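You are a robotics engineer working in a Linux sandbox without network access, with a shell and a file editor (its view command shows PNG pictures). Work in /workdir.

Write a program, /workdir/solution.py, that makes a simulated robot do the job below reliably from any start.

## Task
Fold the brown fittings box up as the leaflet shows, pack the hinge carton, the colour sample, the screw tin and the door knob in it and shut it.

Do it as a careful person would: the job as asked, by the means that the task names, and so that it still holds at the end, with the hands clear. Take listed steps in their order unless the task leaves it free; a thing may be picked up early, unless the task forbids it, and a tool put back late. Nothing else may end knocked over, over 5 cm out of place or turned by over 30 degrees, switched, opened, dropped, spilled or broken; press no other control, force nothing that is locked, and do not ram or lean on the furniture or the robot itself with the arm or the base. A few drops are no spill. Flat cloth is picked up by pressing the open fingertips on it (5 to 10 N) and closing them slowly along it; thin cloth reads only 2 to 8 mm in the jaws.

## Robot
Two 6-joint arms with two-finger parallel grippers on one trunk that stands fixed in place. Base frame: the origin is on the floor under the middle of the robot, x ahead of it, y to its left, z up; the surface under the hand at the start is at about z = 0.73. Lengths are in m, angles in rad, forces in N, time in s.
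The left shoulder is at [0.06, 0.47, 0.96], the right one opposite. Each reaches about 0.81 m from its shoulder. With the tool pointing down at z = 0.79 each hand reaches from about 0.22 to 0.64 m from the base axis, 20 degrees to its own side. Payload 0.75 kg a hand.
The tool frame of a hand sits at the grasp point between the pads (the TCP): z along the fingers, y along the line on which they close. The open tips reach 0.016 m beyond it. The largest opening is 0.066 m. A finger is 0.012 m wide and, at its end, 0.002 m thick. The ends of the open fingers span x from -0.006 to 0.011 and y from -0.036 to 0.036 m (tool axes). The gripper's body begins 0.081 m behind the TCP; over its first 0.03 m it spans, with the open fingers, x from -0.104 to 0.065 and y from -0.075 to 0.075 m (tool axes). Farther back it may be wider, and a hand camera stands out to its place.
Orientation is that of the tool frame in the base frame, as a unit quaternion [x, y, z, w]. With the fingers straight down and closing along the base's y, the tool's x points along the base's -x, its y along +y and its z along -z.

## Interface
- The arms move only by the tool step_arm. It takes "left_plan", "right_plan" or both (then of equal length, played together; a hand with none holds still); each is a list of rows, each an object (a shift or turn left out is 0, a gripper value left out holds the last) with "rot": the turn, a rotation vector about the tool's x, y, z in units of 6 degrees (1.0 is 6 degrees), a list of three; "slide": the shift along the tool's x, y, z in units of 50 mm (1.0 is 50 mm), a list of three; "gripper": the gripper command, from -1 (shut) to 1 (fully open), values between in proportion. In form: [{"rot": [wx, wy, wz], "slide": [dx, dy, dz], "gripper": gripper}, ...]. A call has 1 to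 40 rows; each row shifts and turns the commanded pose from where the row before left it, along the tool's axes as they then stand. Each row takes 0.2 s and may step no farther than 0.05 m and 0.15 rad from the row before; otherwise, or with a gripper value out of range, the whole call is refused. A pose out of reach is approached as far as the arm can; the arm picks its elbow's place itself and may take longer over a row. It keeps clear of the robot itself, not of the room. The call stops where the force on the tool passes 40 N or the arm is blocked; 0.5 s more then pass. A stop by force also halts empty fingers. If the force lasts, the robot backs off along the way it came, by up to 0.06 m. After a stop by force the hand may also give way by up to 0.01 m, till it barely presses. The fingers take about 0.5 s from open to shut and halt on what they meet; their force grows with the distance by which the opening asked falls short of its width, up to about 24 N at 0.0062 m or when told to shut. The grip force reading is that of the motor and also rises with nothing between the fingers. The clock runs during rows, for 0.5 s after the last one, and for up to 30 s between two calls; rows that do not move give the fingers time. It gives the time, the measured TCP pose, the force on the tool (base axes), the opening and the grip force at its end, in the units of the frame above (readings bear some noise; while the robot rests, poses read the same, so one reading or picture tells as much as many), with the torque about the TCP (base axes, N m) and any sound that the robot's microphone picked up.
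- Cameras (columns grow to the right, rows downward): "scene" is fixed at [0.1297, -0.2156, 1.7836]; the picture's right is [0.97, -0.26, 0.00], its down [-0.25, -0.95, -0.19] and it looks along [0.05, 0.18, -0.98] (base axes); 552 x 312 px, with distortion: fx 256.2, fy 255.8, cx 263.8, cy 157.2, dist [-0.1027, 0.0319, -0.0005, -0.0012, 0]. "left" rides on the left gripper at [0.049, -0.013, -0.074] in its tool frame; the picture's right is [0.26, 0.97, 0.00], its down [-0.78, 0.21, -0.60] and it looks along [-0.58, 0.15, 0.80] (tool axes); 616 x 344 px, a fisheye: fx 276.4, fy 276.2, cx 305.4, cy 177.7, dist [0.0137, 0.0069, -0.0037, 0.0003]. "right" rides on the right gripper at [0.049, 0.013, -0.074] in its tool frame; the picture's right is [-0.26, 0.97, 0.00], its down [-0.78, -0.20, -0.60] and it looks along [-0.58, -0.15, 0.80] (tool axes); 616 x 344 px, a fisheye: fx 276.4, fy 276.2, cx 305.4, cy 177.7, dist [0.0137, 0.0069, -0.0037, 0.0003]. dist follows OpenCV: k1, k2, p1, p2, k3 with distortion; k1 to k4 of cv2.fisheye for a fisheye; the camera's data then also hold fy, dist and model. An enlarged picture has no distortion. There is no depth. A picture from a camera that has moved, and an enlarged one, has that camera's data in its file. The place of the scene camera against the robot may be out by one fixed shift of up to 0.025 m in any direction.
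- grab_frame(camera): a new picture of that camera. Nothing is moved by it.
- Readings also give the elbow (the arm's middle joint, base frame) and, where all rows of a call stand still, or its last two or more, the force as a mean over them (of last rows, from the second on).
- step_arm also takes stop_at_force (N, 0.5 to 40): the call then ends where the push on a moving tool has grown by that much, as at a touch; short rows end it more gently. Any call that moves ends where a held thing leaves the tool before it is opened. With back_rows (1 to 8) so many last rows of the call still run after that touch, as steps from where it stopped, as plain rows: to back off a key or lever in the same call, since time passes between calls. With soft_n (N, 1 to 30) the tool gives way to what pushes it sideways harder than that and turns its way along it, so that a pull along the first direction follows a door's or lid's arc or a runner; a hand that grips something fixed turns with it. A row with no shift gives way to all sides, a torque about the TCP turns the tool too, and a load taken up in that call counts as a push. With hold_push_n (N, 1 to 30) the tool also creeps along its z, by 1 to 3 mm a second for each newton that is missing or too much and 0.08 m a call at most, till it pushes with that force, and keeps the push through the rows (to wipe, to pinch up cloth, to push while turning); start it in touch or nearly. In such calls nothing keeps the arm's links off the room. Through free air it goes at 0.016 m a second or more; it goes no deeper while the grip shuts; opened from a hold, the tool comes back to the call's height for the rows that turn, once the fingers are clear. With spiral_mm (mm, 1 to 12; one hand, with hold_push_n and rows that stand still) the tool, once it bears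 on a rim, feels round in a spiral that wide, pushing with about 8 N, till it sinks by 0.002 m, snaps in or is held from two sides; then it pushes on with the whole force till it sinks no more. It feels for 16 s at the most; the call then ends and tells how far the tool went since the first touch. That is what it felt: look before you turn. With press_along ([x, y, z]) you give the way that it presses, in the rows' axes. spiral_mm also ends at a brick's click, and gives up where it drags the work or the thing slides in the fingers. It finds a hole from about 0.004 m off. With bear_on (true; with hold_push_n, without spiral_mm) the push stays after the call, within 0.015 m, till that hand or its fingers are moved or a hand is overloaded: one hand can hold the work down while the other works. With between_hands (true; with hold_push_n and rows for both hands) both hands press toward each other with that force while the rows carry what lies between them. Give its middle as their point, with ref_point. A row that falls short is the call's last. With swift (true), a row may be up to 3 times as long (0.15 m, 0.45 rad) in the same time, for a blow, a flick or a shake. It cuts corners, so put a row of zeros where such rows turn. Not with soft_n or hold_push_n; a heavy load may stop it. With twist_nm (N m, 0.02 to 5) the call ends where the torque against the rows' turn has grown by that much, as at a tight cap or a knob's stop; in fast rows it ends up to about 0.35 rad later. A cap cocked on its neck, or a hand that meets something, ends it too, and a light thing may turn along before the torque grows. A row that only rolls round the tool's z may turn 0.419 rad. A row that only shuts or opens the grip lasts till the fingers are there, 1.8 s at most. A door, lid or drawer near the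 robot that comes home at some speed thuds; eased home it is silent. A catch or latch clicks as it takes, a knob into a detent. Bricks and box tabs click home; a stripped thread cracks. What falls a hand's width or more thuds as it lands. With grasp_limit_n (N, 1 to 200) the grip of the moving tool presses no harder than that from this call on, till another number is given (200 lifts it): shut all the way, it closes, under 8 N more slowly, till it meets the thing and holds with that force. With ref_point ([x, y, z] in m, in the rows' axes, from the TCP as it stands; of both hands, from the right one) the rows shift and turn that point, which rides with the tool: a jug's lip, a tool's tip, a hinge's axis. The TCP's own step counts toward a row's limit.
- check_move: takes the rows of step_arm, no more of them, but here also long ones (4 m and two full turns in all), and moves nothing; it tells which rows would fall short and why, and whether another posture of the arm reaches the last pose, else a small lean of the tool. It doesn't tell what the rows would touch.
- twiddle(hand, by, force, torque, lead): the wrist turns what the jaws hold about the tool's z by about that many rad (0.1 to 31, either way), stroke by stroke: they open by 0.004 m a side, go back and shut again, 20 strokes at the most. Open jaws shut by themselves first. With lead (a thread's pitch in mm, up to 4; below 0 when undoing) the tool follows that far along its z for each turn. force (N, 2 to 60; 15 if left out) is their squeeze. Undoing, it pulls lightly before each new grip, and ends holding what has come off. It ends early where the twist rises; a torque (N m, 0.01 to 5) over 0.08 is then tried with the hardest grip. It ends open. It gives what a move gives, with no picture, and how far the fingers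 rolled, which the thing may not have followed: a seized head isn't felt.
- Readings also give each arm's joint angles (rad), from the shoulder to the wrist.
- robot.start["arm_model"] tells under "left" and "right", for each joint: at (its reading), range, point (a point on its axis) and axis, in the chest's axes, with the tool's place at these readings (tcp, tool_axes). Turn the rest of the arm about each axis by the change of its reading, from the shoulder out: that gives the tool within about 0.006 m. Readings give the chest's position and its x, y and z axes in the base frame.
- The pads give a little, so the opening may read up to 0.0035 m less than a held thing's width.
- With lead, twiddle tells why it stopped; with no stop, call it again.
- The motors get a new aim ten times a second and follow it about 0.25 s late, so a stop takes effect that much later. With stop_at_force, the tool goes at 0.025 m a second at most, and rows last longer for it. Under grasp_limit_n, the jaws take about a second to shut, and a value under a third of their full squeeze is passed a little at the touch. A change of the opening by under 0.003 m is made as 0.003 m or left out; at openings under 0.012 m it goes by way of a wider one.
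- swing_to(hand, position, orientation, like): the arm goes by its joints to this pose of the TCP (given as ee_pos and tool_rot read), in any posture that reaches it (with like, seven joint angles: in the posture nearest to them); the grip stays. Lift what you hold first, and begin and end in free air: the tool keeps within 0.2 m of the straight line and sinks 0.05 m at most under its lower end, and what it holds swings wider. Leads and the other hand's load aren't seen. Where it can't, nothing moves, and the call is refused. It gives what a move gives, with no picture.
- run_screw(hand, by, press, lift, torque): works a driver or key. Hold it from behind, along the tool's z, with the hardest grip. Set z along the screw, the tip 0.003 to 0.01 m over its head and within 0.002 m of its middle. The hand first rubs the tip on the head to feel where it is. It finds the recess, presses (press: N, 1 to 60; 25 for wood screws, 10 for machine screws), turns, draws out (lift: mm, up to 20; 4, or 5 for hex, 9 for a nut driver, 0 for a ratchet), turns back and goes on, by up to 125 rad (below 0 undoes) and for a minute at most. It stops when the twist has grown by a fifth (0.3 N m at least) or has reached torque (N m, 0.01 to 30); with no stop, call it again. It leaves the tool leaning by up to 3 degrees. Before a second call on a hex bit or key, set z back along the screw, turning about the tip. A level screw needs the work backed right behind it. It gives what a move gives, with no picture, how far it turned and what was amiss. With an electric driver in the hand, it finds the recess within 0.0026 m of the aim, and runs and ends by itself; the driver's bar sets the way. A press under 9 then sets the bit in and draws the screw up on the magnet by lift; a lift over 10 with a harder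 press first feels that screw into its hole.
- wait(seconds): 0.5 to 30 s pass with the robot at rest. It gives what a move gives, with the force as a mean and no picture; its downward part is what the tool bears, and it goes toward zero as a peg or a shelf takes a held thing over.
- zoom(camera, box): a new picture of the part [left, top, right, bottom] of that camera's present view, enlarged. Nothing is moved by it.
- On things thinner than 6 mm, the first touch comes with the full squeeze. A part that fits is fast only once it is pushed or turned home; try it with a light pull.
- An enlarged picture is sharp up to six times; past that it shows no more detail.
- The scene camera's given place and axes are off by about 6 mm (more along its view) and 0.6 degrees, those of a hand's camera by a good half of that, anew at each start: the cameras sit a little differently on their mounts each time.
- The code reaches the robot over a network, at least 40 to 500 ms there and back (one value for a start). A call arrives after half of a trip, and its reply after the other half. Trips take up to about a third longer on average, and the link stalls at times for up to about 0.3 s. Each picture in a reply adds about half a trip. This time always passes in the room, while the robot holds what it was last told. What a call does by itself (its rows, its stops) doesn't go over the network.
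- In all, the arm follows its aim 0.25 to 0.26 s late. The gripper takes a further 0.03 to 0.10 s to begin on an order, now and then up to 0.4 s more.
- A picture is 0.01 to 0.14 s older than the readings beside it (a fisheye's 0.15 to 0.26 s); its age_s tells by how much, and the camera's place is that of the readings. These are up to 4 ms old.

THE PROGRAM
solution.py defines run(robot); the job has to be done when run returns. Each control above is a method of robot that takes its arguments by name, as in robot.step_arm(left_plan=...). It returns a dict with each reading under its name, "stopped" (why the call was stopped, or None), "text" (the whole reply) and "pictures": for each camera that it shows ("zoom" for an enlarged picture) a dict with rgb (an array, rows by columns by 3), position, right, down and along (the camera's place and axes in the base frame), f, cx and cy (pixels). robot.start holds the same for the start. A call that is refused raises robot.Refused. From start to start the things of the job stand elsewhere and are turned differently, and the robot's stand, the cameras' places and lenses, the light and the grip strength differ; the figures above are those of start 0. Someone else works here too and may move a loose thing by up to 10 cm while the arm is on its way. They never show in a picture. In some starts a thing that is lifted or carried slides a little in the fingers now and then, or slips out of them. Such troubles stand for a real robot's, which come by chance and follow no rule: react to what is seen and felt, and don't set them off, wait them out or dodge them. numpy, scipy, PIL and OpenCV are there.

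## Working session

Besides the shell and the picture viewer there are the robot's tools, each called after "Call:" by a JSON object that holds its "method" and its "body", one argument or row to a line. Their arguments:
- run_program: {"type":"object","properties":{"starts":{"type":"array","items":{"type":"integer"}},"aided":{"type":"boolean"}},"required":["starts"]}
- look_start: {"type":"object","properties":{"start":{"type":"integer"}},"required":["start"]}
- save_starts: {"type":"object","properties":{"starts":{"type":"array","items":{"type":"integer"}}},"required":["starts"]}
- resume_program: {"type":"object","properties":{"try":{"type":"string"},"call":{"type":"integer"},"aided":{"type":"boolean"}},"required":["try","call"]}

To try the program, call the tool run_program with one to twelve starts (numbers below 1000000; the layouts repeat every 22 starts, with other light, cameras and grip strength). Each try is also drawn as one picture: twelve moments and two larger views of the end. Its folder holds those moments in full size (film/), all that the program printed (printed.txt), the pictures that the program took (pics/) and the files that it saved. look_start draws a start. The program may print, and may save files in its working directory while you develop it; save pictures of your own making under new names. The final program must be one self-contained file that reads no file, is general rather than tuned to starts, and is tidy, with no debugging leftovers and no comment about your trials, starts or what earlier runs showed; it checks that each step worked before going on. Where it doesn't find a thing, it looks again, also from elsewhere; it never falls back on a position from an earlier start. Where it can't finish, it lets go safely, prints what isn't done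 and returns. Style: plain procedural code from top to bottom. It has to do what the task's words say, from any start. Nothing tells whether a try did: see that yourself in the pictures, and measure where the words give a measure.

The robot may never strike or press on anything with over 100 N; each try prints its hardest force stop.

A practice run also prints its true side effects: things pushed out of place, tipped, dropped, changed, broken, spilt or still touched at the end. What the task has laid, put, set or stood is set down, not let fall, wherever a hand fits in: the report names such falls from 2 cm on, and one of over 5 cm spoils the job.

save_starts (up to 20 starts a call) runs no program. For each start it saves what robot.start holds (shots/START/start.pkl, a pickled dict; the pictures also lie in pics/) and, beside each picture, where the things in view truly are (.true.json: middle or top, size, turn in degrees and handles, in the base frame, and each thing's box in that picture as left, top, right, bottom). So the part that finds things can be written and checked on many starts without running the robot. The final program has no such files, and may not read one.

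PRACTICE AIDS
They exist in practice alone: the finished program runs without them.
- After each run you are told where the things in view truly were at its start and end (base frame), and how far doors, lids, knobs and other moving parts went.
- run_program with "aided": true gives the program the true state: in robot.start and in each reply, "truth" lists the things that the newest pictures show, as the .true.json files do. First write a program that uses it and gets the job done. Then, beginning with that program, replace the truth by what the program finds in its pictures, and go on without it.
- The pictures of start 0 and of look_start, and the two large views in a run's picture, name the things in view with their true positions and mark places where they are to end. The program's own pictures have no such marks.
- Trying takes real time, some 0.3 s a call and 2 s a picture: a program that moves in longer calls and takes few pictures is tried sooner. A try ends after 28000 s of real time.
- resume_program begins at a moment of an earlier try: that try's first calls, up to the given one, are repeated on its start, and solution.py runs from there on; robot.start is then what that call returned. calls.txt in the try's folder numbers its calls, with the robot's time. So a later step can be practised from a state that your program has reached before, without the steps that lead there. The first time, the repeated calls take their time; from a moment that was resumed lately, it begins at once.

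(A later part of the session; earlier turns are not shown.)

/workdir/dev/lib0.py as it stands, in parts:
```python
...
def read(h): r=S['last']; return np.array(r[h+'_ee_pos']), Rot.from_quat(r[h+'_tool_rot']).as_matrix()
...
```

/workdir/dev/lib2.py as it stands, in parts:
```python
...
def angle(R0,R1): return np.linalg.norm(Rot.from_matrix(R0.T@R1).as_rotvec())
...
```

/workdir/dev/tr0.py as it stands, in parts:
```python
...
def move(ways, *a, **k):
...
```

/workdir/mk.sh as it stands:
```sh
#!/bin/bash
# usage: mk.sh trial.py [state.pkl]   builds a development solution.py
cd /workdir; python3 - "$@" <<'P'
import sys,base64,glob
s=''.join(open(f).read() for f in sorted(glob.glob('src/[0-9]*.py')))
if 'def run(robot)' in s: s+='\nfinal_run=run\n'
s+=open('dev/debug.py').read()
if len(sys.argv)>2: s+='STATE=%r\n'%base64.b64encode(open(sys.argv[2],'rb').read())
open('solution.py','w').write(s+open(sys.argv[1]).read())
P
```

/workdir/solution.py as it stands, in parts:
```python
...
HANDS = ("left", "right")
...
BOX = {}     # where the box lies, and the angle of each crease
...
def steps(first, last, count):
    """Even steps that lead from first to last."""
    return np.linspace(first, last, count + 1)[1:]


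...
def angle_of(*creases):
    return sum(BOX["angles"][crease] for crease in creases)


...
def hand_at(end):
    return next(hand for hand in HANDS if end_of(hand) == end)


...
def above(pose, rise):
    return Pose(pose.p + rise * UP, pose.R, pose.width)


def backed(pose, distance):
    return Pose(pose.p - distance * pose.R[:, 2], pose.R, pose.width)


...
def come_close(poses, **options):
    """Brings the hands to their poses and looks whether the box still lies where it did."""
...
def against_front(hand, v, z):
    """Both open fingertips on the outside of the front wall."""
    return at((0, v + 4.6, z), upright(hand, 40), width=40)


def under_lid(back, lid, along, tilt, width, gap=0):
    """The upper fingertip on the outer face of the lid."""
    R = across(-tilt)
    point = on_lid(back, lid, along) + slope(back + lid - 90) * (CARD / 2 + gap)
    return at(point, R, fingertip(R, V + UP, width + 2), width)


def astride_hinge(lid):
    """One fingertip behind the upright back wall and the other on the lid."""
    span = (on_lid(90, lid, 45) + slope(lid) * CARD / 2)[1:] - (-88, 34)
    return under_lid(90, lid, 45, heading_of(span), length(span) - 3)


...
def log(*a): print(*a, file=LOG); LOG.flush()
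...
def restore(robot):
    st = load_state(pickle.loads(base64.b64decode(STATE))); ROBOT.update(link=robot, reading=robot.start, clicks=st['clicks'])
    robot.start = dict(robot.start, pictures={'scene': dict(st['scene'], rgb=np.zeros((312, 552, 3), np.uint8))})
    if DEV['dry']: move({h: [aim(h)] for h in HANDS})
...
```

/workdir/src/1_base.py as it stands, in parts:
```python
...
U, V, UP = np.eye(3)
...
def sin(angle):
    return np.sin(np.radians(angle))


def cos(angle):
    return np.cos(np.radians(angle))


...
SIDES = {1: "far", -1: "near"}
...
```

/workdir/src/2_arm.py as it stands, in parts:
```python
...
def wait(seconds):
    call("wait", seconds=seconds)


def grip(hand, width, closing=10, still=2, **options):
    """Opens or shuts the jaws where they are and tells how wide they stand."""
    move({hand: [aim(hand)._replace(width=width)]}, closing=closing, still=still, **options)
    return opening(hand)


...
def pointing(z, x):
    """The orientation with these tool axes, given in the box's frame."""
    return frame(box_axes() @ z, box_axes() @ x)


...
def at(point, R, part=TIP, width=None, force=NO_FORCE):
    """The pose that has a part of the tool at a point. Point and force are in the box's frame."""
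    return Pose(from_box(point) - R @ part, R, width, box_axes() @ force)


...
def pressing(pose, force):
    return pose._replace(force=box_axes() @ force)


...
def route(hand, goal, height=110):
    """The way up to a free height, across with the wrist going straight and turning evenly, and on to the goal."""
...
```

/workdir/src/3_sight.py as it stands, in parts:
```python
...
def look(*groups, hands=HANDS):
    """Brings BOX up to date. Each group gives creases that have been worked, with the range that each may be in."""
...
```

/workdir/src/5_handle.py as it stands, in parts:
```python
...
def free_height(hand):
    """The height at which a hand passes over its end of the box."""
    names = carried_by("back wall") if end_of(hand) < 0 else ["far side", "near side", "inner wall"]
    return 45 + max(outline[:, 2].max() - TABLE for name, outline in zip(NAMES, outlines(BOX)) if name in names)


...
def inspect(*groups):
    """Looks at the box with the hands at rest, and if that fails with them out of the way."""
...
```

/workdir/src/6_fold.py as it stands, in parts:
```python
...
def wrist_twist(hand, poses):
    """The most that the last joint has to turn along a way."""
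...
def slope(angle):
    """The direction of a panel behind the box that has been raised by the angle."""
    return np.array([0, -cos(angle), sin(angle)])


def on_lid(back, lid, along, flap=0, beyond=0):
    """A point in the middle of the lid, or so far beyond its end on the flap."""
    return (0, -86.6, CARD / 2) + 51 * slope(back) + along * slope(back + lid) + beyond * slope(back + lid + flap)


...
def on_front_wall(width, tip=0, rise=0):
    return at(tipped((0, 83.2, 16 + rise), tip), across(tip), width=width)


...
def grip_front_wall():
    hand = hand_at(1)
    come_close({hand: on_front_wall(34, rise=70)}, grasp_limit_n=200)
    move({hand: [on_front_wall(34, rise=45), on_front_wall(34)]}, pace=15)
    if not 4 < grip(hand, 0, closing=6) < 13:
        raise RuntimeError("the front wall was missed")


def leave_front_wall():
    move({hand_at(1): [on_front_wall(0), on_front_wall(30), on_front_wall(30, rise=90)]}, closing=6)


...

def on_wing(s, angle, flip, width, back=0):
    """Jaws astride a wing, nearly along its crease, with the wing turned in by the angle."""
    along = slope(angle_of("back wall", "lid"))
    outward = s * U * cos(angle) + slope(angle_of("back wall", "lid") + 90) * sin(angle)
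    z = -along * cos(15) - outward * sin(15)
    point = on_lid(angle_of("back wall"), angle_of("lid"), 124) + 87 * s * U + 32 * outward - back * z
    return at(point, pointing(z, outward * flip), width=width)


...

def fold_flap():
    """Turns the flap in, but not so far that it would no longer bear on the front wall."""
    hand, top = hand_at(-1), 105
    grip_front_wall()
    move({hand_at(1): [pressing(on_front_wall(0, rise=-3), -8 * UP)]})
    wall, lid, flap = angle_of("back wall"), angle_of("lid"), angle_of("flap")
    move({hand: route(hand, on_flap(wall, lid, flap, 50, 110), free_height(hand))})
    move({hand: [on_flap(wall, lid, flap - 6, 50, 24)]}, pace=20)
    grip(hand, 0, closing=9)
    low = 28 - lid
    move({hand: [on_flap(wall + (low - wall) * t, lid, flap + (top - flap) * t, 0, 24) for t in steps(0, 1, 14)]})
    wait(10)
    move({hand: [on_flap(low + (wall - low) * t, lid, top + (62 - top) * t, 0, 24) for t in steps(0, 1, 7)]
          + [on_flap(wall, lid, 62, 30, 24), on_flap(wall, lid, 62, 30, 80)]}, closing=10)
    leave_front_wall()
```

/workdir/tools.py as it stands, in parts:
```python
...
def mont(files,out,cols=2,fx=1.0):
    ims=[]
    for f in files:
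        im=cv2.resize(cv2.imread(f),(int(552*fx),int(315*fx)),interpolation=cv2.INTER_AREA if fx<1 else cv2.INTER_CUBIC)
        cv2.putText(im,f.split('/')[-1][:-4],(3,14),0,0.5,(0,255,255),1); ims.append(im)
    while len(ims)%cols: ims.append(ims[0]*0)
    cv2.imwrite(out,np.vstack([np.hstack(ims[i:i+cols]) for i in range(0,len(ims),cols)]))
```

```bash
cd /workdir && cat dev/debug.py dev/t3.py dev/tr0.py dev/t5.py dev/t6.py; ls dev runs | tail -60
```

```text
# ================================================================ development only
import pickle, os, sys, time, traceback, base64, zlib
np.set_printoptions(precision=1, suppress=True, linewidth=200)
LOG = open('log.txt', 'w'); DEV = {'n': 0, 'truth': {}, 'rec': 0, 'dry': False, 'cheat': False}
def log(*a): print(*a, file=LOG); LOG.flush()
class Link:
    def __init__(s, r): s.r = r; s.start = r.start; s.Refused = r.Refused; note(r.start)
    def __getattr__(s, k):
        def call(**kw):
            r = getattr(s.r, k)(**kw); DEV['n'] += 1; note(r)
            if k != 'step_arm' and 'heard' in r['text']: log('   !! heard in', k)
            if k == 'step_arm':
                extra = [l for l in r['text'].split('\n') if not l.startswith(('left', 'right', 'chest', 'time_s', 'stops so far'))]
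                if extra and 'left the tool' not in str(extra): log('   !!', DEV['n'], re.sub(r'\(the readings.*|; the commanded.*|the force on the tool passed its limit', '', str(extra))[:90], *([[f.name + ':%d' % f.lineno for f in traceback.extract_stack()[:-1] if f.name not in ('move', 'g', 'call')][-2:], *[(box_axes().T @ r[h + '_wrist_force']).round() for h in HANDS]] if r['stopped'] else []))
            return r
        return call
def note(r):
    DEV['t'] = r.get('time_s', DEV.get('t', 0))
    for t in r.get('truth', []):
        n = t['name'].replace('brown fittings box', '').strip() or 'box'
        DEV['truth'][n] = dict(t, n=DEV['n'])
def true_box(fresh=4):
    T = DEV['truth']
    if 'box' not in T: return None
    b = T['box']; heading = b['yaw'] - 90; c = np.array([*b['centre'][:2], 0.73]) * 1000
    m = np.sign(sin(heading)); ang = {}
    for n, t in T.items():
        if 'now' in t and t['n'] >= DEV['n'] - fresh:
            n = n.replace('lid wing', 'wing').replace('lid flap', 'flap').replace('left', 'far' if m > 0 else 'near').replace('right', 'near' if m > 0 else 'far')
            ang[n] = t['now']
    return {'centre': c, 'heading': heading, 'angles': ang}
def short(n): return ''.join(w[0] for w in n.split()) if ' ' in n else n
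def compare(tag, names=()):
    t = true_box(); s = '#%d t%.0f %s box %.0f %.0f %.1f' % (DEV['n'], DEV['t'], tag, *BOX['centre'][:2], BOX['heading'])
    if t:
        s += ' err %.1f %.1f %.1f ' % (*(BOX['centre'] - t['centre'])[:2], wrapped(BOX['heading'] - t['heading']))
        s += ' '.join('%s=%.0f(%.1f)' % (short(n), BOX['angles'][n], a) for n, a in t['angles'].items() if n in names or abs(a - BOX['angles'][n]) > 4)
    else: s += ' ' + ' '.join('%s=%.0f' % (short(n), BOX['angles'][n]) for n in names)
    log(s); return t
def snapshot(): return dict(ARM=ARM, CAMERA=CAMERA, BOX=BOX, PLACES=PLACES, truth=DEV['truth'], n=DEV['n'], clicks=ROBOT['clicks'], scene={k: v for k, v in ROBOT['link'].start['pictures']['scene'].items() if k != 'rgb'})
def plain(x):
    if isinstance(x, Pose): return ('Pose', tuple(x))
    if isinstance(x, dict): return {k: plain(v) for k, v in x.items()}
    return x
def unplain(x):
    if isinstance(x, tuple) and len(x) == 2 and isinstance(x[0], str) and x[0] == 'Pose': return Pose(*x[1])
    if isinstance(x, dict): return {k: unplain(v) for k, v in x.items()}
    return x
def mark(tag):
    report(tag)
    if DEV['dry']: return
    pickle.dump(plain(snapshot()), open('state_%s.pkl' % tag, 'wb')); log('MARK', tag, 'call', DEV['n'], 't%.0f' % DEV['t'])
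def load_state(st):
    st = unplain(st)
    for k in ('ARM', 'CAMERA', 'BOX', 'PLACES'): globals()[k].clear(); globals()[k].update(st[k])
    DEV.update(truth=st['truth'], n=st['n']); return st
def restore(robot):
    st = load_state(pickle.loads(base64.b64decode(STATE))); ROBOT.update(link=robot, reading=robot.start, clicks=st['clicks'])
    robot.start = dict(robot.start, pictures={'scene': dict(st['scene'], rgb=np.zeros((312, 552, 3), np.uint8))})
    if DEV['dry']: move({h: [aim(h)] for h in HANDS})
def rep(tag, h, part=TIP):
    if DEV['dry']: return
    a = aim(h); p = whereabouts(h, part)
    log('  ', tag, h[0], 'tip', p, 'err', p - to_box(a.p + a.R @ part), 'F', (box_axes().T @ reading(h, 'wrist_force')).round(), 'w %.1f' % opening(h))
_as_picture = as_picture; RAW = []
def as_picture(camera, data):
    p = _as_picture(camera, data)
    if data is not ROBOT['link'].start['pictures']['scene']: RAW.append((camera, data, {k: v for k, v in ROBOT['reading'].items() if 'joint' in k or 'width' in k}))
    del RAW[:-6]; return p
def record(kind, before, count, **more):
    DEV['rec'] += 1
    pics = [(c, dict(d, rgb=cv2.imencode('.png', d['rgb'])[1].tobytes()), r) for c, d, r in RAW[-count:]]
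    pickle.dump(dict(state=before, pics=pics, truth=true_box(), things=dict(DEV['truth']), **more), open('rec_%03d_%s.pkl' % (DEV['rec'], kind), 'wb'))
def frozen(): return pickle.loads(pickle.dumps(plain(snapshot())))
_look = look
def look(*groups, hands=HANDS):
    names = [n for g in groups for n in g]
    if DEV['dry']:
        BOX['angles'] = {**BOX['angles'], **{n: DRY[n].pop(0) if len(DRY[n]) > 1 else DRY[n][0] for n in names}}; return
    before = frozen(); RAW.clear()
    try: _look(*groups, hands=hands)
    except RuntimeError as e:
        log('   look failed', e)
        if not DEV['cheat']: record('look', before, 6, groups=groups); raise
    record('look', before, 6, groups=groups); t = compare('look', names)
    if DEV['cheat'] and t:
        BOX['angles'] = {**BOX['angles'], **t['angles']}
        if length(BOX['centre'] - t['centre']) > 10 or abs(wrapped(BOX['heading'] - t['heading'])) > 2.5: BOX.update(centre=t['centre'], heading=t['heading']); log('   (pose from truth)')
_sighting = sighting
def sighting(hand, first):
    before = frozen(); s = _sighting(hand, first); record('calib', before, 1)
    if s is None: log('   no sighting', hand)
    return s
_spot_item = spot_item
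def spot_item(picture, name, middle, radius):
    before = frozen(); ok = _spot_item(picture, name, middle, radius); t = DEV['truth'].get(name)
    if picture is not DEV.get('pic'): record('item', before, 1, name=name, middle=middle, radius=radius); DEV['pic'] = picture
    if ok: log('   spot', name, picture['camera'], PLACES[name][0][:2], *(('err', PLACES[name][0][:2] - np.array(t['centre'][:2]) * 1000, round(wrapped(PLACES[name][1] - t['yaw'], 180)) * (not is_round(name))) if t else ()))
    return ok
# ---- design-time clearance model
BODY = np.array([[-30, 30, -75, 75, -111, -81], [-35, 35, -35, 35, -200, -111], [-120, -30, -24, 24, -145, -85], [30, 68, -33, 33, -105, -70], [-28, 28, -63, 63, -81, -50]], float)
GRID = np.vstack([np.stack(np.meshgrid(*[np.linspace(b[2 * i], b[2 * i + 1], 4) for i in range(3)]), -1).reshape(-1, 3) for b in BODY[:4]])
def hand_points(w): return np.vstack([GRID, [[x * (6 + 22 * t), s * (w / 2 + o * (2 + 28 * t)), 16 - 71 * t] for t in np.linspace(0, 1, 5) for s in (1, -1) for x in (1, -1) for o in (0, 1)]])
def watch():
    pts = {h: aim(h).p + hand_points(aim(h).width) @ aim(h).R.T for h in HANDS}; best = 1e9
    for h, o in (HANDS, HANDS[::-1]):
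        L = (pts[h] - aim(o).p) @ aim(o).R; d = np.maximum(BODY[None, :, 0::2] - L[:, None], L[:, None] - BODY[None, :, 1::2])
        best = min(best, (length(np.maximum(d, 0)) + np.minimum(d.max(2), 0)).min())
    out = {'hands': best}
    for h in HANDS:
        q = ARM[h]['q']; n = h[0]
        out[n + 'table'] = pts[h][:256, 2].min() - TABLE; out[n + 'plat'] = np.maximum(pts[h][:, 0] - 160, pts[h][:, 2] - 830).min()
        out[n + 'reach'] = 606 - length(to_wrist(h, aim(h))); out[n + 'q4'] = abs(q[4]) * 50
        out.update({n + 'lim%d' % j: 100 * min(q[j] - JOINT_RANGE[j, 0], JOINT_RANGE[j, 1] - q[j]) for j in range(6)})
        if BOX: DEV.setdefault('low', []).append(to_box(pts[h][pts[h][:, 2] < TABLE + 35]))
    m = DEV.setdefault('min', {})
    for k, v in out.items(): m[k] = min(m.get(k, 1e9), v)
def report(tag):
    if DEV['dry']: log('==', tag, {k: round(v) for k, v in DEV.pop('min', {}).items() if v < 18}, 'rows', DEV.pop('rows', 0))
_move = move
def move(ways, pace=35, turning=8, closing=30, still=0, **options):
    if not DEV['dry']: return _move(ways, pace, turning, closing, still, **options)
    rows = {h: in_rows(aim(h), way, pace, turning, closing) for h, way in ways.items()}; n = max(map(len, rows.values()))
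    for i in range(n):
        for h, poses in rows.items():
            pose = poses[min(i, len(poses) - 1)]; q = inverse(h, pose, ARM[h]['q'])
            if np.abs(q - ARM[h]['q']).max() > 0.35: log('   jump', h, q - ARM[h]['q'], [f.name + ':%d' % f.lineno for f in traceback.extract_stack()[-3:-1]], i, n, to_box(pose.p).round(), round(length(to_wrist(h, pose))))
            ARM[h].update(q=q, aim=pose)
        watch()
    DEV['rows'] = DEV.get('rows', 0) + n + still + 3
    ROBOT['reading'] = {h + k: v for h in HANDS for k, v in (('_joint angles', np.insert(ARM[h]['q'] - ARM[h]['offsets'], 2, 0)), ('_grip_width', max(aim(h).width, DEV.get('held', 2)) / 1000), ('_wrist_force', np.zeros(3)), ('_grasp_force', 10))}
_wait = wait
def wait(seconds):
    if not DEV['dry']: _wait(seconds)
def run(robot):
    try: trial(robot if DEV['dry'] else Link(robot))
    except Exception: log(traceback.format_exc()[-900:])
    log('END t%.0f calls %d cpu %.0f' % (DEV.get('t', 0), DEV['n'], time.process_time()))

def traced(name, tag=None):
    f = globals()[name]
    def g(*a, **k):
        label = name + ''.join('_%s' % str(x).replace(' ', '') for x in a if isinstance(x, (int, str)) and x not in HANDS)
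        if not DEV['dry']:
            DEV['marks'] = DEV.get('marks', 0) + 1; pickle.dump(plain(snapshot()), open('state_%d.pkl' % DEV['n'], 'wb')); log('>>', label, 'call', DEV['n'], 't%.0f' % DEV['t'])
        return f(*a, **k)
    globals()[name] = g
for _n in ('park', 'drag_blank', 'fold_side', 'fold_ear', 'bend_wall_top', 'raise_front', 'roll_front_over', 'press_tabs_home', 'raise_back', 'carry_box', 'fold_wing', 'fold_flap', 'pack', 'shut_lid'): traced(_n)
_print = print
def print(*a, **k):
    if 'file' not in k and __name__ != 'solution_offline' and 'link' in ROBOT and not DEV['dry']: _print('PRINT', str(a[0])[:60], file=LOG); LOG.flush()
    _print(*a, **k)
def peek(tag, names, h=None, part=TIP):
    if DEV['dry'] or 'truth' not in ROBOT['link'].start: return
    ROBOT['link'].grab_frame(camera='scene'); t = true_box(0)
    log('   peek', tag, *['%s=%.0f' % (short(n), t['angles'][n]) for n in names if t and n in t['angles']], *(('tip', whereabouts(h, part)) if h else ()))
def trial(robot):
    final_run(robot)
_mv = move; TR = {'names': (), 'split': False, 'pics': ()}
def move(ways, *a, **k):
    parts = [ways]
    if TR['split'] and len(ways) == 1 and 1 < len(list(ways.values())[0]) <= TR['split']: parts = [{h: [p]} for h, way in ways.items() for p in way]
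    for part in parts:
        try: _mv(part, *a, **k)
        finally:
            if TR['names']:
                ROBOT['link'].grab_frame(camera='scene'); [ROBOT['link'].grab_frame(camera=c) for c in TR['pics'] or HANDS[:1]]; b = true_box(2); s = '>> %d' % DEV['n']
                if b: s += ' box %s ' % to_box(b['centre'])[:2].round() + ' '.join('%s=%.0f' % (short(n), b['angles'][n]) for n in TR['names'] if n in b['angles'])
                for h in part: p = whereabouts(h); s += ' %s%s e%s w%.0f/%.0f F%s' % (h[0], p.round(), (p - to_box(aim(h).p + aim(h).R @ TIP)).round(), opening(h), aim(h).width, (box_axes().T @ reading(h, 'wrist_force')).round())
                log(s.replace('. ', ' ').replace('.]', ']').replace('[ ', '[').replace('  ', ' ').replace('  ', ' '))
_mv = move; TR = {'names': (), 'split': False, 'pics': ()}
def move(ways, *a, **k):
    parts = [ways]
    if TR['split'] and len(ways) == 1 and 1 < len(list(ways.values())[0]) <= TR['split']: parts = [{h: [p]} for h, way in ways.items() for p in way]
    for part in parts:
        try: _mv(part, *a, **k)
        finally:
            if TR['names']:
                ROBOT['link'].grab_frame(camera='scene'); [ROBOT['link'].grab_frame(camera=c) for c in TR['pics'] or HANDS[:1]]; b = true_box(2); s = '>> %d' % DEV['n']
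                if b: s += ' box %s ' % to_box(b['centre'])[:2].round() + ' '.join('%s=%.0f' % (short(n), b['angles'][n]) for n in TR['names'] if n in b['angles'])
                for h in part: p = whereabouts(h); s += ' %s%s e%s w%.0f/%.0f F%s' % (h[0], p.round(), (p - to_box(aim(h).p + aim(h).R @ TIP)).round(), opening(h), aim(h).width, (box_axes().T @ reading(h, 'wrist_force')).round())
                log(s.replace('. ', ' ').replace('.]', ']').replace('[ ', '[').replace('  ', ' ').replace('  ', ' '))
def trial(robot):
    restore(robot); roll_front_over(); inspect({'front wall': (22, 92)}); press_tabs_home(); inspect(); r=robot.wait(seconds=0.5); log([k for k in r if not k.startswith(('left','right'))])
_mv = move; TR = {'names': (), 'split': False, 'pics': ()}
def move(ways, *a, **k):
    parts = [ways]
    if TR['split'] and len(ways) == 1 and 1 < len(list(ways.values())[0]) <= TR['split']: parts = [{h: [p]} for h, way in ways.items() for p in way]
    for part in parts:
        try: _mv(part, *a, **k)
        finally:
            if TR['names']:
                ROBOT['link'].grab_frame(camera='scene'); [ROBOT['link'].grab_frame(camera=c) for c in TR['pics'] or HANDS[:1]]; b = true_box(2); s = '>> %d' % DEV['n']
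                if b: s += ' box %s ' % to_box(b['centre'])[:2].round() + ' '.join('%s=%.0f' % (short(n), b['angles'][n]) for n in TR['names'] if n in b['angles'])
                for h in part: p = whereabouts(h); s += ' %s%s e%s w%.0f/%.0f F%s' % (h[0], p.round(), (p - to_box(aim(h).p + aim(h).R @ TIP)).round(), opening(h), aim(h).width, (box_axes().T @ reading(h, 'wrist_force')).round())
                log(s.replace('. ', ' ').replace('.]', ']').replace('[ ', '[').replace('  ', ' ').replace('  ', ' '))
def with_trace(name, names, split):
    f = globals()[name]
    def g(*a):
        TR.update(names=names, split=split, pics=HANDS)
        try: f(*a)
        finally: TR.update(names=(), split=0)
    globals()[name] = g
with_trace('roll_front_over', ('front wall', 'wall top', 'inner wall'), 3)
with_trace('shut_lid', ('back wall', 'lid', 'flap', 'far wing', 'near wing'), 0)
def trial(robot):
    final_run(robot)
033_start9
034_start9
035_start9
036_start9
037_start9
038_start9
039_start9
040_start9
041_start9
042_start9
043_start9
044_start9
045_start9
046_start9
047_start9
048_start9
049_start9
050_start9
051_start9
052_start9
053_start9
054_start9
055_start9
056_start9
057_start9
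058_start11
058_start12
058_start21
059_start11
059_start12
059_start14
059_start21
060_start12
060_start14
060_start2
061_start2
062_start12
062_start14
062_start2
063_start12
064_start1
064_start12
064_start5
065_start1
065_start12
065_start5
066_start5
067_start22
067_start23
067_start28
067_start33
071_start14
071_start24
071_start25
071_start33
071_start61
072_start33
073_start33
074_start33
075_start33
```

```bash
cd /workdir && ls runs/067_start28/*.pkl | grep state | tr '\n' ' '; tail -25 runs/067_start28/log.txt | cut -c1-220; cat > dev/t5.py <<'E'
E
cat dev/tr0.py > dev/t5.py; cat >> dev/t5.py <<'E'
def trial(robot):
    restore(robot)
    TR.update(names=('back wall', 'lid', 'flap', 'far wing', 'near wing'), split=0, pics=HANDS)
    front, back = hand_at(1), hand_at(-1)
    log(BOX['angles'], front)
    wall, lid = angle_of("back wall"), angle_of("lid")
    def lifting(share, gap=0):
        low = np.clip((90 - wall - lid) / 57, 0, 1) * (1 - share)
        return under_lid(wall + (90 - wall) * share, lid, 40 + 100 * low, 60 + 18 * low, 54 - 34 * low, gap)
    come_close({front: against_front(front, 110, 80), back: above(backed(lifting(0, 25), 100), 40)}, grasp_limit_n=200)
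    move({front: [against_front(front, 110, 30), against_front(front, 88, 30)],
          back: [backed(lifting(0, 25), 90), lifting(0, 15)]}, pace=20)
    for part in np.array_split(steps(0, 1, 11), 4):
        move({back: [lifting(share) for share in part]})
    for part in np.array_split(steps(min(lid, 60), 66, 11), 6):
        move({back: [under_lid(90, angle, 40 + angle / 13, 60 - angle / 3.7, 54) for angle in part]})
    move({back: [astride_hinge(66)]})
    move({front: [against_front(front, 150, 40), against_front(front, 160, 130)]})
E
./mk.sh dev/t5.py runs/067_start28/state_513.pkl; python3 -c "import ast;ast.parse(open('solution.py').read())"
```

```text
runs/067_start28/state_103.pkl runs/067_start28/state_144.pkl runs/067_start28/state_178.pkl runs/067_start28/state_194.pkl runs/067_start28/state_210.pkl runs/067_start28/state_229.pkl runs/067_start28/state_245.pkl runs/067_start28/state_263.pkl runs/067_start28/state_280.pkl runs/067_start28/state_298.pkl runs/067_start28/state_32.pkl runs/067_start28/state_326.pkl runs/067_start28/state_345.pkl runs/067_start28/state_367.pkl runs/067_start28/state_388.pkl runs/067_start28/state_406.pkl runs/067_start28/state_429.pkl runs/067_start28/state_452.pkl runs/067_start28/state_473.pkl runs/067_start28/state_497.pkl runs/067_start28/state_513.pkl runs/067_start28/state_54.pkl runs/067_start28/state_77.pkl runs/067_start28/state_90.pkl    spot colour sample right [ 577. -308.] err [ 0. -2.] 0
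   spot colour sample right [353.7 -77.4] err [-0.3 -0.4] 0
#452 t1068 look box 391 -50 -90.6 err -0.2 -3.0 -0.6 wt=84(89.2)
>> pack_screwtin call 452 t1068
   spot screw tin left [295. 393.] err [ 3. -3.] 0
   spot screw tin left [294. 393.] err [ 2. -3.] 0
   spot screw tin left [356.1 -12.6] err [ 0.1 -0.6] 0
#473 t1116 look box 391 -50 -90.6 err -0.1 -3.0 -0.6 wt=85(89.2)
>> pack_doorknob call 473 t1116
   spot door knob left [390. 431.] err [ 2. -3.] 0
   spot door knob left [389. 429.] err [ 1. -5.] 0
   spot door knob left [426.4 -15.4] err [-0.6 -3.4] 0
#497 t1166 look box 390 -50 -90.6 err -0.5 -2.8 -0.6 
>> carry_box call 497 t1166
#501 t1173 look box 391 -50 -90.6 err -0.4 -3.1 -0.6 wt=84(89.2)
#513 t1194 look box 392 -36 -92.1 err 0.4 -2.8 -0.1 
>> shut_lid call 513 t1194
#517 t1202 look box 392 -37 -92.2 err 0.2 -4.2 -0.2 
#526 t1221 look box 390 -55 -91.4 err -1.2 -2.4 -0.4 bw=91(90.6) lid=40(39.3)
   !! 531 ['stopped in row 13 (right hand):  at 40 N  ['fold:1732', 'shut_lid:1696'] [2. 2. 0.] [1. 0. 1.]
PRINT a move was stopped: stopped in row 13 (right hand): the forc
   look failed the box is not to be seen
   look failed the box is not to be seen
PRINT Not done: the box is not to be seen.
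END t1262 calls 545 cpu 35
```

Call:
{"method": "resume_program", "body": {
  "try": "067_start28",
  "call": 513,
  "aided": true
}}

```text
start 28: the program ran to its end; ended at 1246 s after 59 calls; force stops 0; side effects: kit box lid is still touched; picture: runs/076_start28/film.png
truly, at the start (base frame, m): brown fittings box middle [0.47, -0.011, 0.731], turned 13.0 degrees; hinge carton middle [0.512, -0.386, 0.741], turned 114.0 degrees; brown fittings box inside top [0.469, -0.01, 0.733], turned 13.0 degrees; colour sample middle [0.38, -0.342, 0.739], turned -96.0 degrees; screw tin middle [0.292, 0.396, 0.74], turned -64.0 degrees; door knob middle [0.388, 0.434, 0.741], turned 66.0 degrees; brown fittings box left front ear middle [0.381, -0.148, 0.731], turned to -0.0 degrees (shut 90.0, open 0.0); brown fittings box left side middle [0.356, -0.038, 0.731], turned to 0.0 degrees (shut 90.0, open 0.0); brown fittings box front wall middle [0.495, -0.121, 0.731], turned to -0.0 degrees (shut 90.0, open 0.0); brown fittings box wall top middle [0.502, -0.149, 0.731], turned to -0.0 degrees (shut 90.0, open 0.0); brown fittings box left back ear middle [0.33, 0.071, 0.731], turned to 0.0 degrees (shut 90.0, open 0.0); brown fittings box left lid wing middle [0.315, 0.181, 0.731], turned to 0.0 degrees (shut 90.0, open 0.0); brown fittings box inner wall middle [0.508, -0.177, 0.731], turned to -0.0 degrees (shut 90.0, open 0.0); brown fittings box back wall middle [0.444, 0.098, 0.731], turned to -0.0 degrees (shut 90.0, open 0.0); brown fittings box lid middle [0.42, 0.202, 0.731], turned to 0.0 degrees (shut 90.0, open 0.0); brown fittings box lid flap middle [0.397, 0.302, 0.731], turned to 0.0 degrees (shut 90.0, open 0.0)
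truly, at the end (base frame, m): brown fittings box middle [0.395, -0.046, 0.731], turned -2.0 degrees; hinge carton middle [0.428, -0.072, 0.744], turned -92.0 degrees; brown fittings box inside top [0.395, -0.044, 0.733], turned -2.0 degrees; colour sample middle [0.357, -0.073, 0.742], turned -92.0 degrees; screw tin middle [0.361, -0.009, 0.743], turned 44.0 degrees; door knob middle [0.432, -0.011, 0.744], turned -86.0 degrees; brown fittings box back wall middle [0.398, 0.04, 0.757], turned to 90.9 degrees (shut 90.0, open 0.0); brown fittings box right back ear middle [0.46, 0.03, 0.756], turned to 100.3 degrees (shut 90.0, open 0.0); brown fittings box lid middle [0.396, -0.013, 0.845], turned to 39.5 degrees (shut 90.0, open 0.0); brown fittings box left back ear middle [0.334, 0.034, 0.757], turned to 100.2 degrees (shut 90.0, open 0.0); brown fittings box right lid wing middle [0.485, -0.034, 0.834], turned to 82.3 degrees (shut 90.0, open 0.0); brown fittings box wall top middle [0.391, -0.13, 0.783], turned to 87.8 degrees (shut 90.0, open 0.0); brown fittings box lid flap middle [0.393, -0.087, 0.903], turned to 60.4 degrees (shut 90.0, open 0.0); brown fittings box left lid wing middle [0.307, -0.027, 0.834], turned to 87.4 degrees (shut 90.0, open 0.0); brown fittings box right side middle [0.485, -0.049, 0.757], turned to 91.3 degrees (shut 90.0, open 0.0); brown fittings box front wall middle [0.391, -0.133, 0.757], turned to 89.4 degrees (shut 90.0, open 0.0)
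truly, parts that move: brown fittings box left front ear turns from 90 (shut) to 0 (open) degrees: -0 at the start, -39.5 to 150.7 on the way, 89.6 at the end; brown fittings box left side turns from 90 (shut) to 0 (open) degrees: 0 at the start, 0 to 149.5 on the way, 89.5 at the end; brown fittings box front wall turns from 90 (shut) to 0 (open) degrees: -0 at the start, -0 to 90.5 on the way, 89.4 at the end; brown fittings box wall top turns from 90 (shut) to 0 (open) degrees: -0 at the start, -0 to 98.4 on the way, 87.8 at the end; brown fittings box left back ear turns from 90 (shut) to 0 (open) degrees: 0 at the start, -39.5 to 149.8 on the way, 100.2 at the end; brown fittings box left lid wing turns from 90 (shut) to 0 (open) degrees: 0 at the start, 0 to 146.8 on the way, 87.4 at the end; brown fittings box inner wall turns from 90 (shut) to 0 (open) degrees: -0 at the start, -0 to 109.3 on the way, 91.3 at the end; brown fittings box back wall turns from 90 (shut) to 0 (open) degrees: -0 at the start, -0.7 to 90.9 on the way, 90.9 at the end
```

```bash
cd /workdir; cat runs/076_start28/log.txt | cut -c1-250; ls runs/076_start28/pics | head -80 | tr '\n' ' '; cat m.py
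```

```text
{'front wall': np.float64(90.0209456588704), 'wall top': np.float64(84.91889936638927), 'inner wall': np.float64(91.93704311802497), 'back wall': np.float64(33.936886769746266), 'lid': np.float64(-2.9210235463978194), 'flap': np.float64(62.6117810370
>> 517 box [-0 -3] lid=-1 flap=61 fw=85 nw=87 r[-3 116 76] e[-3 2 -4] w40/40 F[-0 1 1] l[ -3 -360 128] e[-3 2 -2] w20/20 F[-3 1 1]
#520 t1202 look box 393 -37 -92.1 err 0.8 -4.0 -0.1 
>> 524 box [-1 -4] bw=32 lid=-1 flap=61 fw=85 nw=87 r[-2 93 29] e[-2 0 -1] w40/40 F[-3 2 3] l[ -1 -258 77] e[-1 2 -0] w20/20 F[-4 -1 3]
>> 528 box [-1 -4] bw=48 lid=1 flap=60 fw=85 nw=87 l[ -1 -202 106] e[-1 1 -0] w29/29 F[-2 -0 -4]
>> 532 box [-1 -4] bw=62 lid=3 flap=60 fw=85 nw=87 l[ -1 -157 103] e[-1 1 -0] w38/39 F[-1 -2 -3]
>> 536 box [-1 -4] bw=76 lid=4 flap=60 fw=85 nw=87 l[ 2 -123 86] e[2 -2 0] w48/48 F[-4 -3 3]
>> 540 box [-1 -4] bw=87 lid=4 fw=85 nw=87 l[ 1 -106 68] e[1 -2 -0] w54/54 F[-4 -4 2]
>> 544 box [-1 -2] bw=90 lid=5 fw=85 nw=87 l[ 2 -98 69] e[2 -2 -0] w54/54 F[-1 -2 -4]
>> 548 box [-1 -1] bw=90 lid=11 fw=85 nw=87 l[ 5 -95 68] e[5 -6 -1] w54/54 F[-1 -3 -3]
>> 552 box [-1 1] bw=90 lid=19 fw=85 nw=87 l[ 8 -90 65] e[8 -9 -2] w54/54 F[-0 -4 -2]
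>> 556 box [-1 1] bw=90 lid=33 fw=85 nw=87 l[10 -82 62] e[10 -8 -0] w54/54 F[-4 -7 4]
>> 560 box [1 4] bw=91 lid=40 fw=84 nw=87 l[12 -77 61] e[12 -8 4] w54/54 F[-5 -11 10]
>> 564 box [2 6] bw=91 lid=40 fw=83 nw=87 l[14 -76 61] e[14 -9 8] w55/54 F[-6 -12 14]
>> 568 box [2 6] bw=91 lid=40 fw=83 nw=87 l[13 -74 61] e[13 -8 8] w54/53 F[-7 -12 13]
>> 572 box [3 9] bw=91 lid=40 flap=60 fw=82 nw=87 r[-1 165 128] e[-1 0 -2] w40/40 F[-2 -0 -3]
END t1244 calls 572 cpu 2
571_right.json 571_right.png 574_scene.json 574_scene.png 575_left.json 575_left.png 576_right.json 576_right.png 577_zoom.json 577_zoom.png 578_left.json 578_left.png 579_right.json 579_right.png 581_scene.json 581_scene.png 582_left.json 582_left.png 583_right.json 583_right.png 585_scene.json 585_scene.png 586_left.json 586_left.png 587_right.json 587_right.png 589_scene.json 589_scene.png 590_left.json 590_left.png 591_right.json 591_right.png 593_scene.json 593_scene.png 594_left.json 594_left.png 595_right.json 595_right.png 597_scene.json 597_scene.png 598_left.json 598_left.png 599_right.json 599_right.png 601_scene.json 601_scene.png 602_left.json 602_left.png 603_right.json 603_right.png 605_scene.json 605_scene.png 606_left.json 606_left.png 607_right.json 607_right.png 609_scene.json 609_scene.png 610_left.json 610_left.png 611_right.json 611_right.png 613_scene.json 613_scene.png 614_left.json 614_left.png 615_right.json 615_right.png 617_scene.json 617_scene.png 618_left.json 618_left.png 619_right.json 619_right.png 621_scene.json 621_scene.png 622_left.json 622_left.png 623_right.json 623_right.png import sys,glob,os
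from tools import *
run=sorted(glob.glob('runs/*'))[-1] if not os.path.isdir('runs/'+sys.argv[1]) else 'runs/'+sys.argv[1]
a=[x for x in sys.argv[1:] if not os.path.isdir('runs/'+x)]
f=sorted(glob.glob(run+'/pics/*.png'),key=lambda s:int(os.path.basename(s).split('_')[0])); f=[x for x in f if not os.path.basename(x).startswith('000')]
f=eval('f['+a[0]+']'); cols=int(a[1]) if len(a)>1 else 3; fx=float(a[2]) if len(a)>2 else 0.9
mont(f,'view/a.png',cols,fx); print(run,len(f))
```

```bash
cd /workdir && python3 - <<'E'
from tools import *
d='runs/076_start28/pics/'
mont([d+x+'.png' for x in ('582_left','583_right','610_left','611_right','622_left','623_right')],'view/a.png',2,1.2)
E
```

```text
(no output)
```

View /workdir/view/a.png

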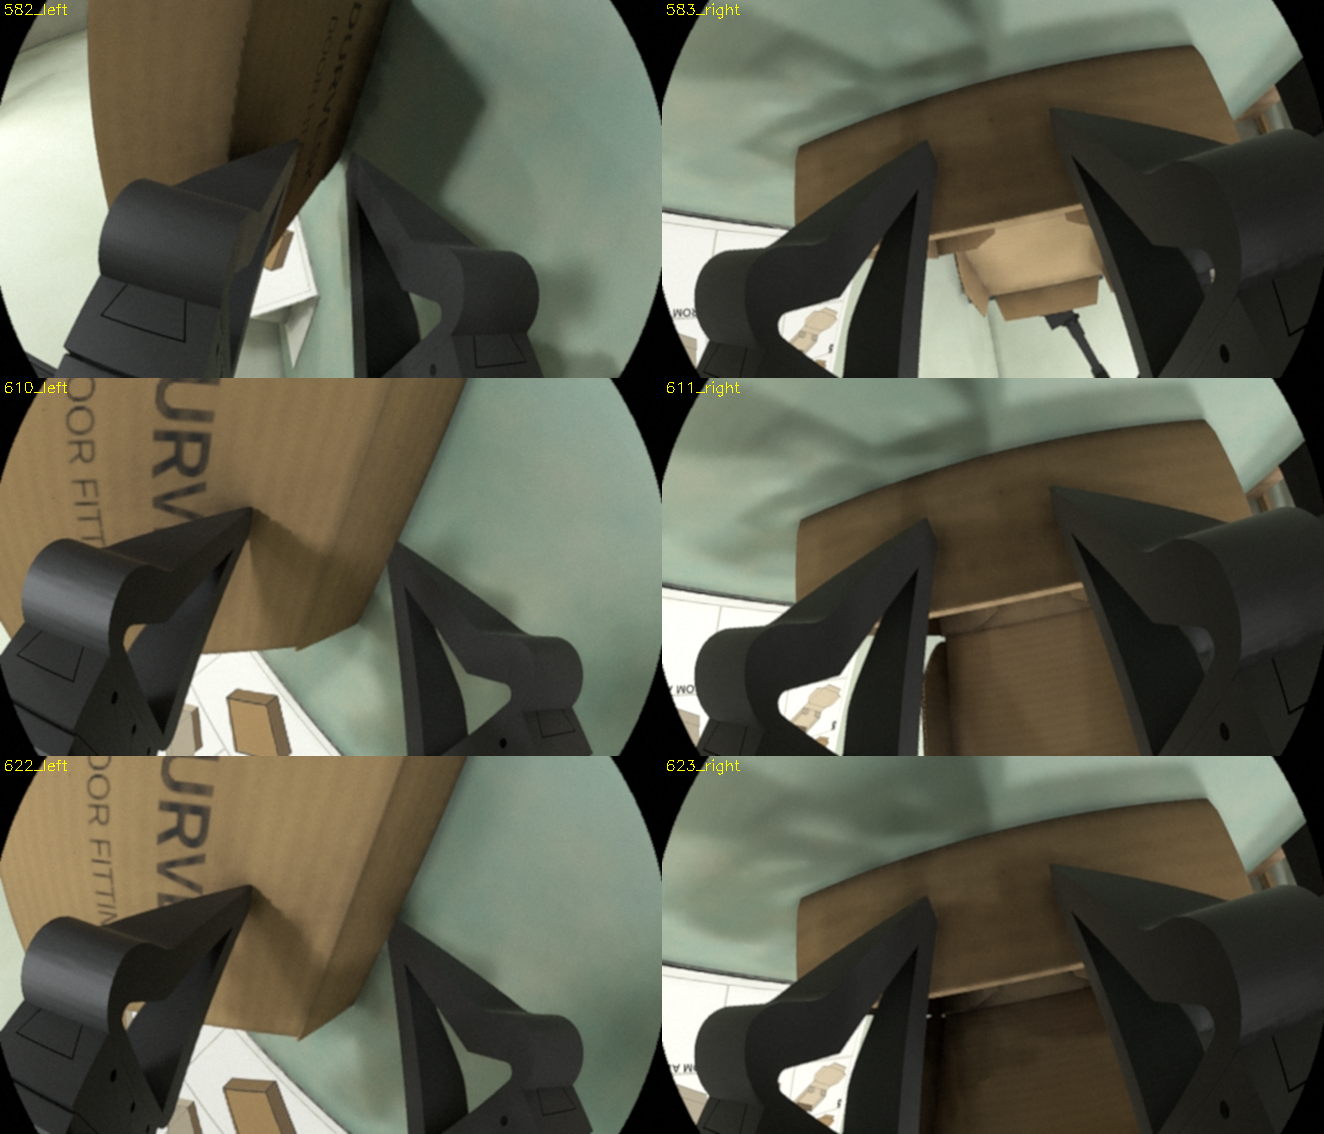

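View /workdir/runs/076_start28/film.png

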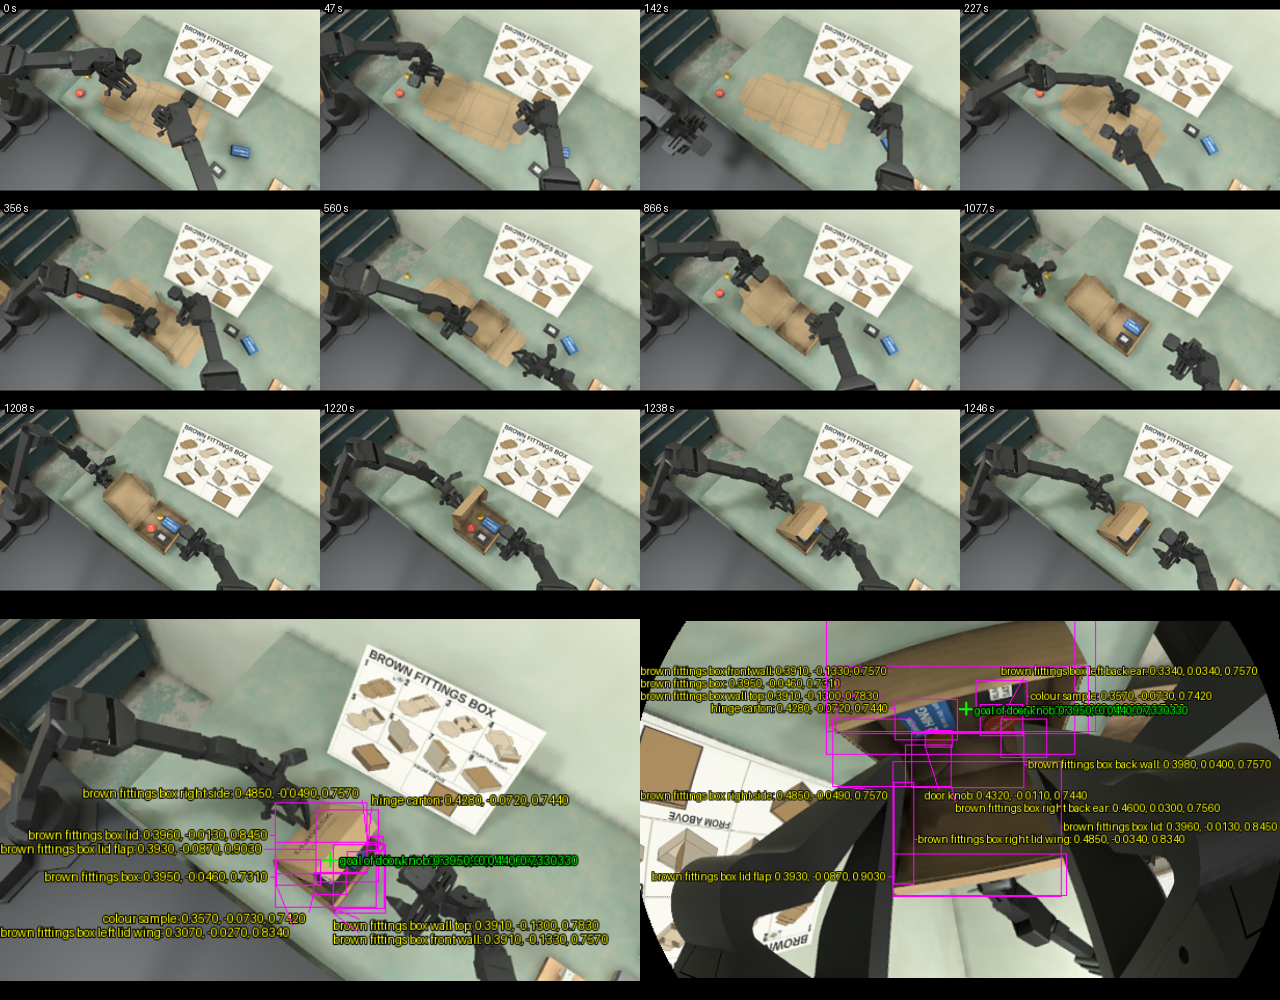

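```bash
cd /workdir && python3 - <<'E'
import re
s=open('src/6_fold.py').read()
a=s.index('def on_wing('); b=s.index('def fold_flap')
new='''def on_wing(s, angle, flip, width, back=0, radius=32, lean=15):
    """Jaws round a wing, nearly along its crease, with the wing turned in by the angle."""
    along = slope(angle_of("back wall", "lid"))
    outward = s * U * cos(angle) + slope(angle_of("back wall", "lid") + 90) * sin(angle)
    z = -along * cos(lean) - outward * sin(lean)
    point = on_lid(angle_of("back wall"), angle_of("lid"), 124) + 87 * s * U + radius * outward - back * z
    return at(point, pointing(z, outward * flip), width=width)


def astride_wing(s, angle, flip, back=0, gap=0):
    """One fingertip under the lid and the other on a wing that is turned in by the angle."""
    half = 90 - angle / 2
    return on_wing(s, 180 - half, flip, 5 + 72 * sin(half), back, 36 * cos(half) - 6 - gap, -17)


def fold_wing(s):
    """Turns a wing in and pinches it toward the lid, so that it springs back to a little past square."""
    name, hand = f"{SIDES[s]} wing", hand_at(-1)
    first = angle_of(name)
    flip = min((1, -1), key=lambda f: wrist_twist(hand, [on_wing(s, a, f, 0) for a in steps(first, 170, 20)]))
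    grip_front_wall()
    move({hand_at(1): [pressing(on_front_wall(0, rise=-3), -8 * UP)]})
    move({hand: route(hand, on_wing(s, first, flip, 50, 70), free_height(hand))}, still=2)
    look({"back wall": (angle_of("back wall") - 6, angle_of("back wall") + 6)})
    move({hand: [on_wing(s, first, flip, 50, back) for back in (60, 0)]}, pace=20)
    grip(hand, 0, closing=9)
    move({hand: [on_wing(s, angle, flip, 0) for angle in steps(first, 155, 21)]})
    wait(10)
    move({hand: [on_wing(s, angle, flip, 0) for angle in steps(155, 88, 9)]
          + [on_wing(s, 88, flip, 26), on_wing(s, 88, flip, 26, 95)]}, closing=10)
    move({hand: [astride_wing(s, 84, flip, 95, 16), astride_wing(s, 84, flip, 0, 16)]}, pace=20)
    move({hand: [astride_wing(s, angle, flip) for angle in np.linspace(84, 160, 12)]}, pace=8)
    wait(10)
    move({hand: [astride_wing(s, angle, flip) for angle in steps(160, 84, 7)] + [astride_wing(s, 84, flip, 95, 16)]})
    leave_front_wall()


'''
open('src/6_fold.py','w').write(s[:a]+new+s[b:])
E
cat /tmp/dry.py; python3 /tmp/dry.py '[(0,0,0,0),(1,0,0,0)]' 2>&1 | tail -40
```

```text
import sys; sys.path.insert(0,'/workdir/dev'); from off import *
DEV['dry']=True
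def places(): 
    for n in ITEMS:
        t=DEV['truth'].get(n)
        if t: PLACES[n]=(np.array(t['centre'])*1000,t['yaw'])
def A(**k): BOX['angles']={**BOX['angles'],**{n.replace('_',' '):v for n,v in k.items()}}
for k,dx,dy,dh in eval(sys.argv[1]):
    s=shot(k); begin(Fake(s)); t=true_box(); BOX.update(t,angles=dict.fromkeys(NAMES[1:],0.)); m.stand_aside(); places(); log('####',k,dx,dy,dh)
    m.DRY={n:[30] for n in NAMES}; m.DRY.update({'back wall':[32],'lid':[52]})
    def do(f,*a):
        try: f(*a); m.rest()
        except RuntimeError as e: log('ERR',e)
        report(f.__name__ if f.__name__!='g' else [n for n in dir(m) if getattr(m,n) is f][0]+str(a))
    BOX.update(work_place()); sg=np.sign(BOX['heading']); BOX.update(centre=BOX['centre']+(dx,dy*sg,0),heading=BOX['heading']+dh*sg); m.rest(); DEV.pop('min')
    for s in (-1,1): do(fold_side,s); BOX['angles'][SIDES[s]+' side']=90
    for e in ENDS:
        for s in SIDES: n=f'{SIDES[s]} {ENDS[e]} ear'; BOX['angles'][n]=-30; do(fold_ear,s,e); BOX['angles'][n]=90
    do(raise_front); A(front_wall=40); do(bend_wall_top); A(wall_top=42); do(roll_front_over); A(front_wall=90,wall_top=88,inner_wall=92); DEV['held']=8; do(raise_back); A(back_wall=32)
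    for s in SIDES: do(fold_wing,s); BOX['angles'][SIDES[s]+' wing']=87
    do(fold_flap); A(flap=61); m.DRY['back wall']=[90]; do(shut_lid); A(back_wall=52,lid=54); m.DRY['lid']=[64]; do(shut_lid); DEV['held']=2
print(''.join(l for l in open('log.txt') if '{}' not in l))
#### 0 0 0 0
== fold_side(-1,) {'hands': 16, 'rlim1': 9} rows 240
== fold_ear(1, -1) {'rlim1': 17} rows 123
== fold_wing(1,) {'rlim5': 13} rows 232
#### 1 0 0 0
== fold_side(-1,) {'hands': 16, 'llim1': 9} rows 241
== fold_ear(1, -1) {'llim1': 17} rows 123
== fold_wing(1,) {'llim5': 13} rows 232
```

```bash
cd /workdir && python3 /tmp/dry.py '[(0,18,22,5),(0,-12,-22,-5),(0,18,-22,-5),(0,-12,22,5)]' 2>&1 | grep -E "####|wing|jump|ERR"; cat dev/tr0.py > dev/t5.py; cat >> dev/t5.py <<'E'
def trial(robot):
    restore(robot)
    for s in (1, -1):
        TR.update(names=('back wall', 'lid', 'flap', 'far wing', 'near wing'), split=0, pics=HANDS)
        fold_wing(s)
        TR.update(names=())
        inspect({"back wall": (15, 60)}, {f"{SIDES[s]} wing": (0, 120)})
E
./mk.sh dev/t5.py runs/067_start28/state_345.pkl; grep -n ">>" runs/067_start28/log.txt | sed -n 10,18p
```

```text
#### 0 18 22 5
== fold_wing(1,) {'rreach': 1, 'rlim1': -8, 'rlim2': 6, 'rlim5': -7} rows 231
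#### 0 -12 -22 -5
== fold_wing(-1,) {'rplat': 1, 'rlim2': 11} rows 198
#### 0 18 -22 -5
== fold_wing(-1,) {'rplat': 18} rows 198
#### 0 -12 22 5
== fold_wing(1,) {'rlim1': 18, 'rlim5': 3} rows 230
37:>> fold_ear_-1_-1 call 229 t497
40:>> raise_front call 245 t543
43:>> bend_wall_top call 263 t584
46:>> roll_front_over call 280 t627
49:>> roll_front_over call 298 t668
53:>> raise_back call 326 t728
56:>> fold_wing_1 call 345 t785
60:>> fold_wing_-1 call 367 t859
64:>> fold_flap call 388 t925
```

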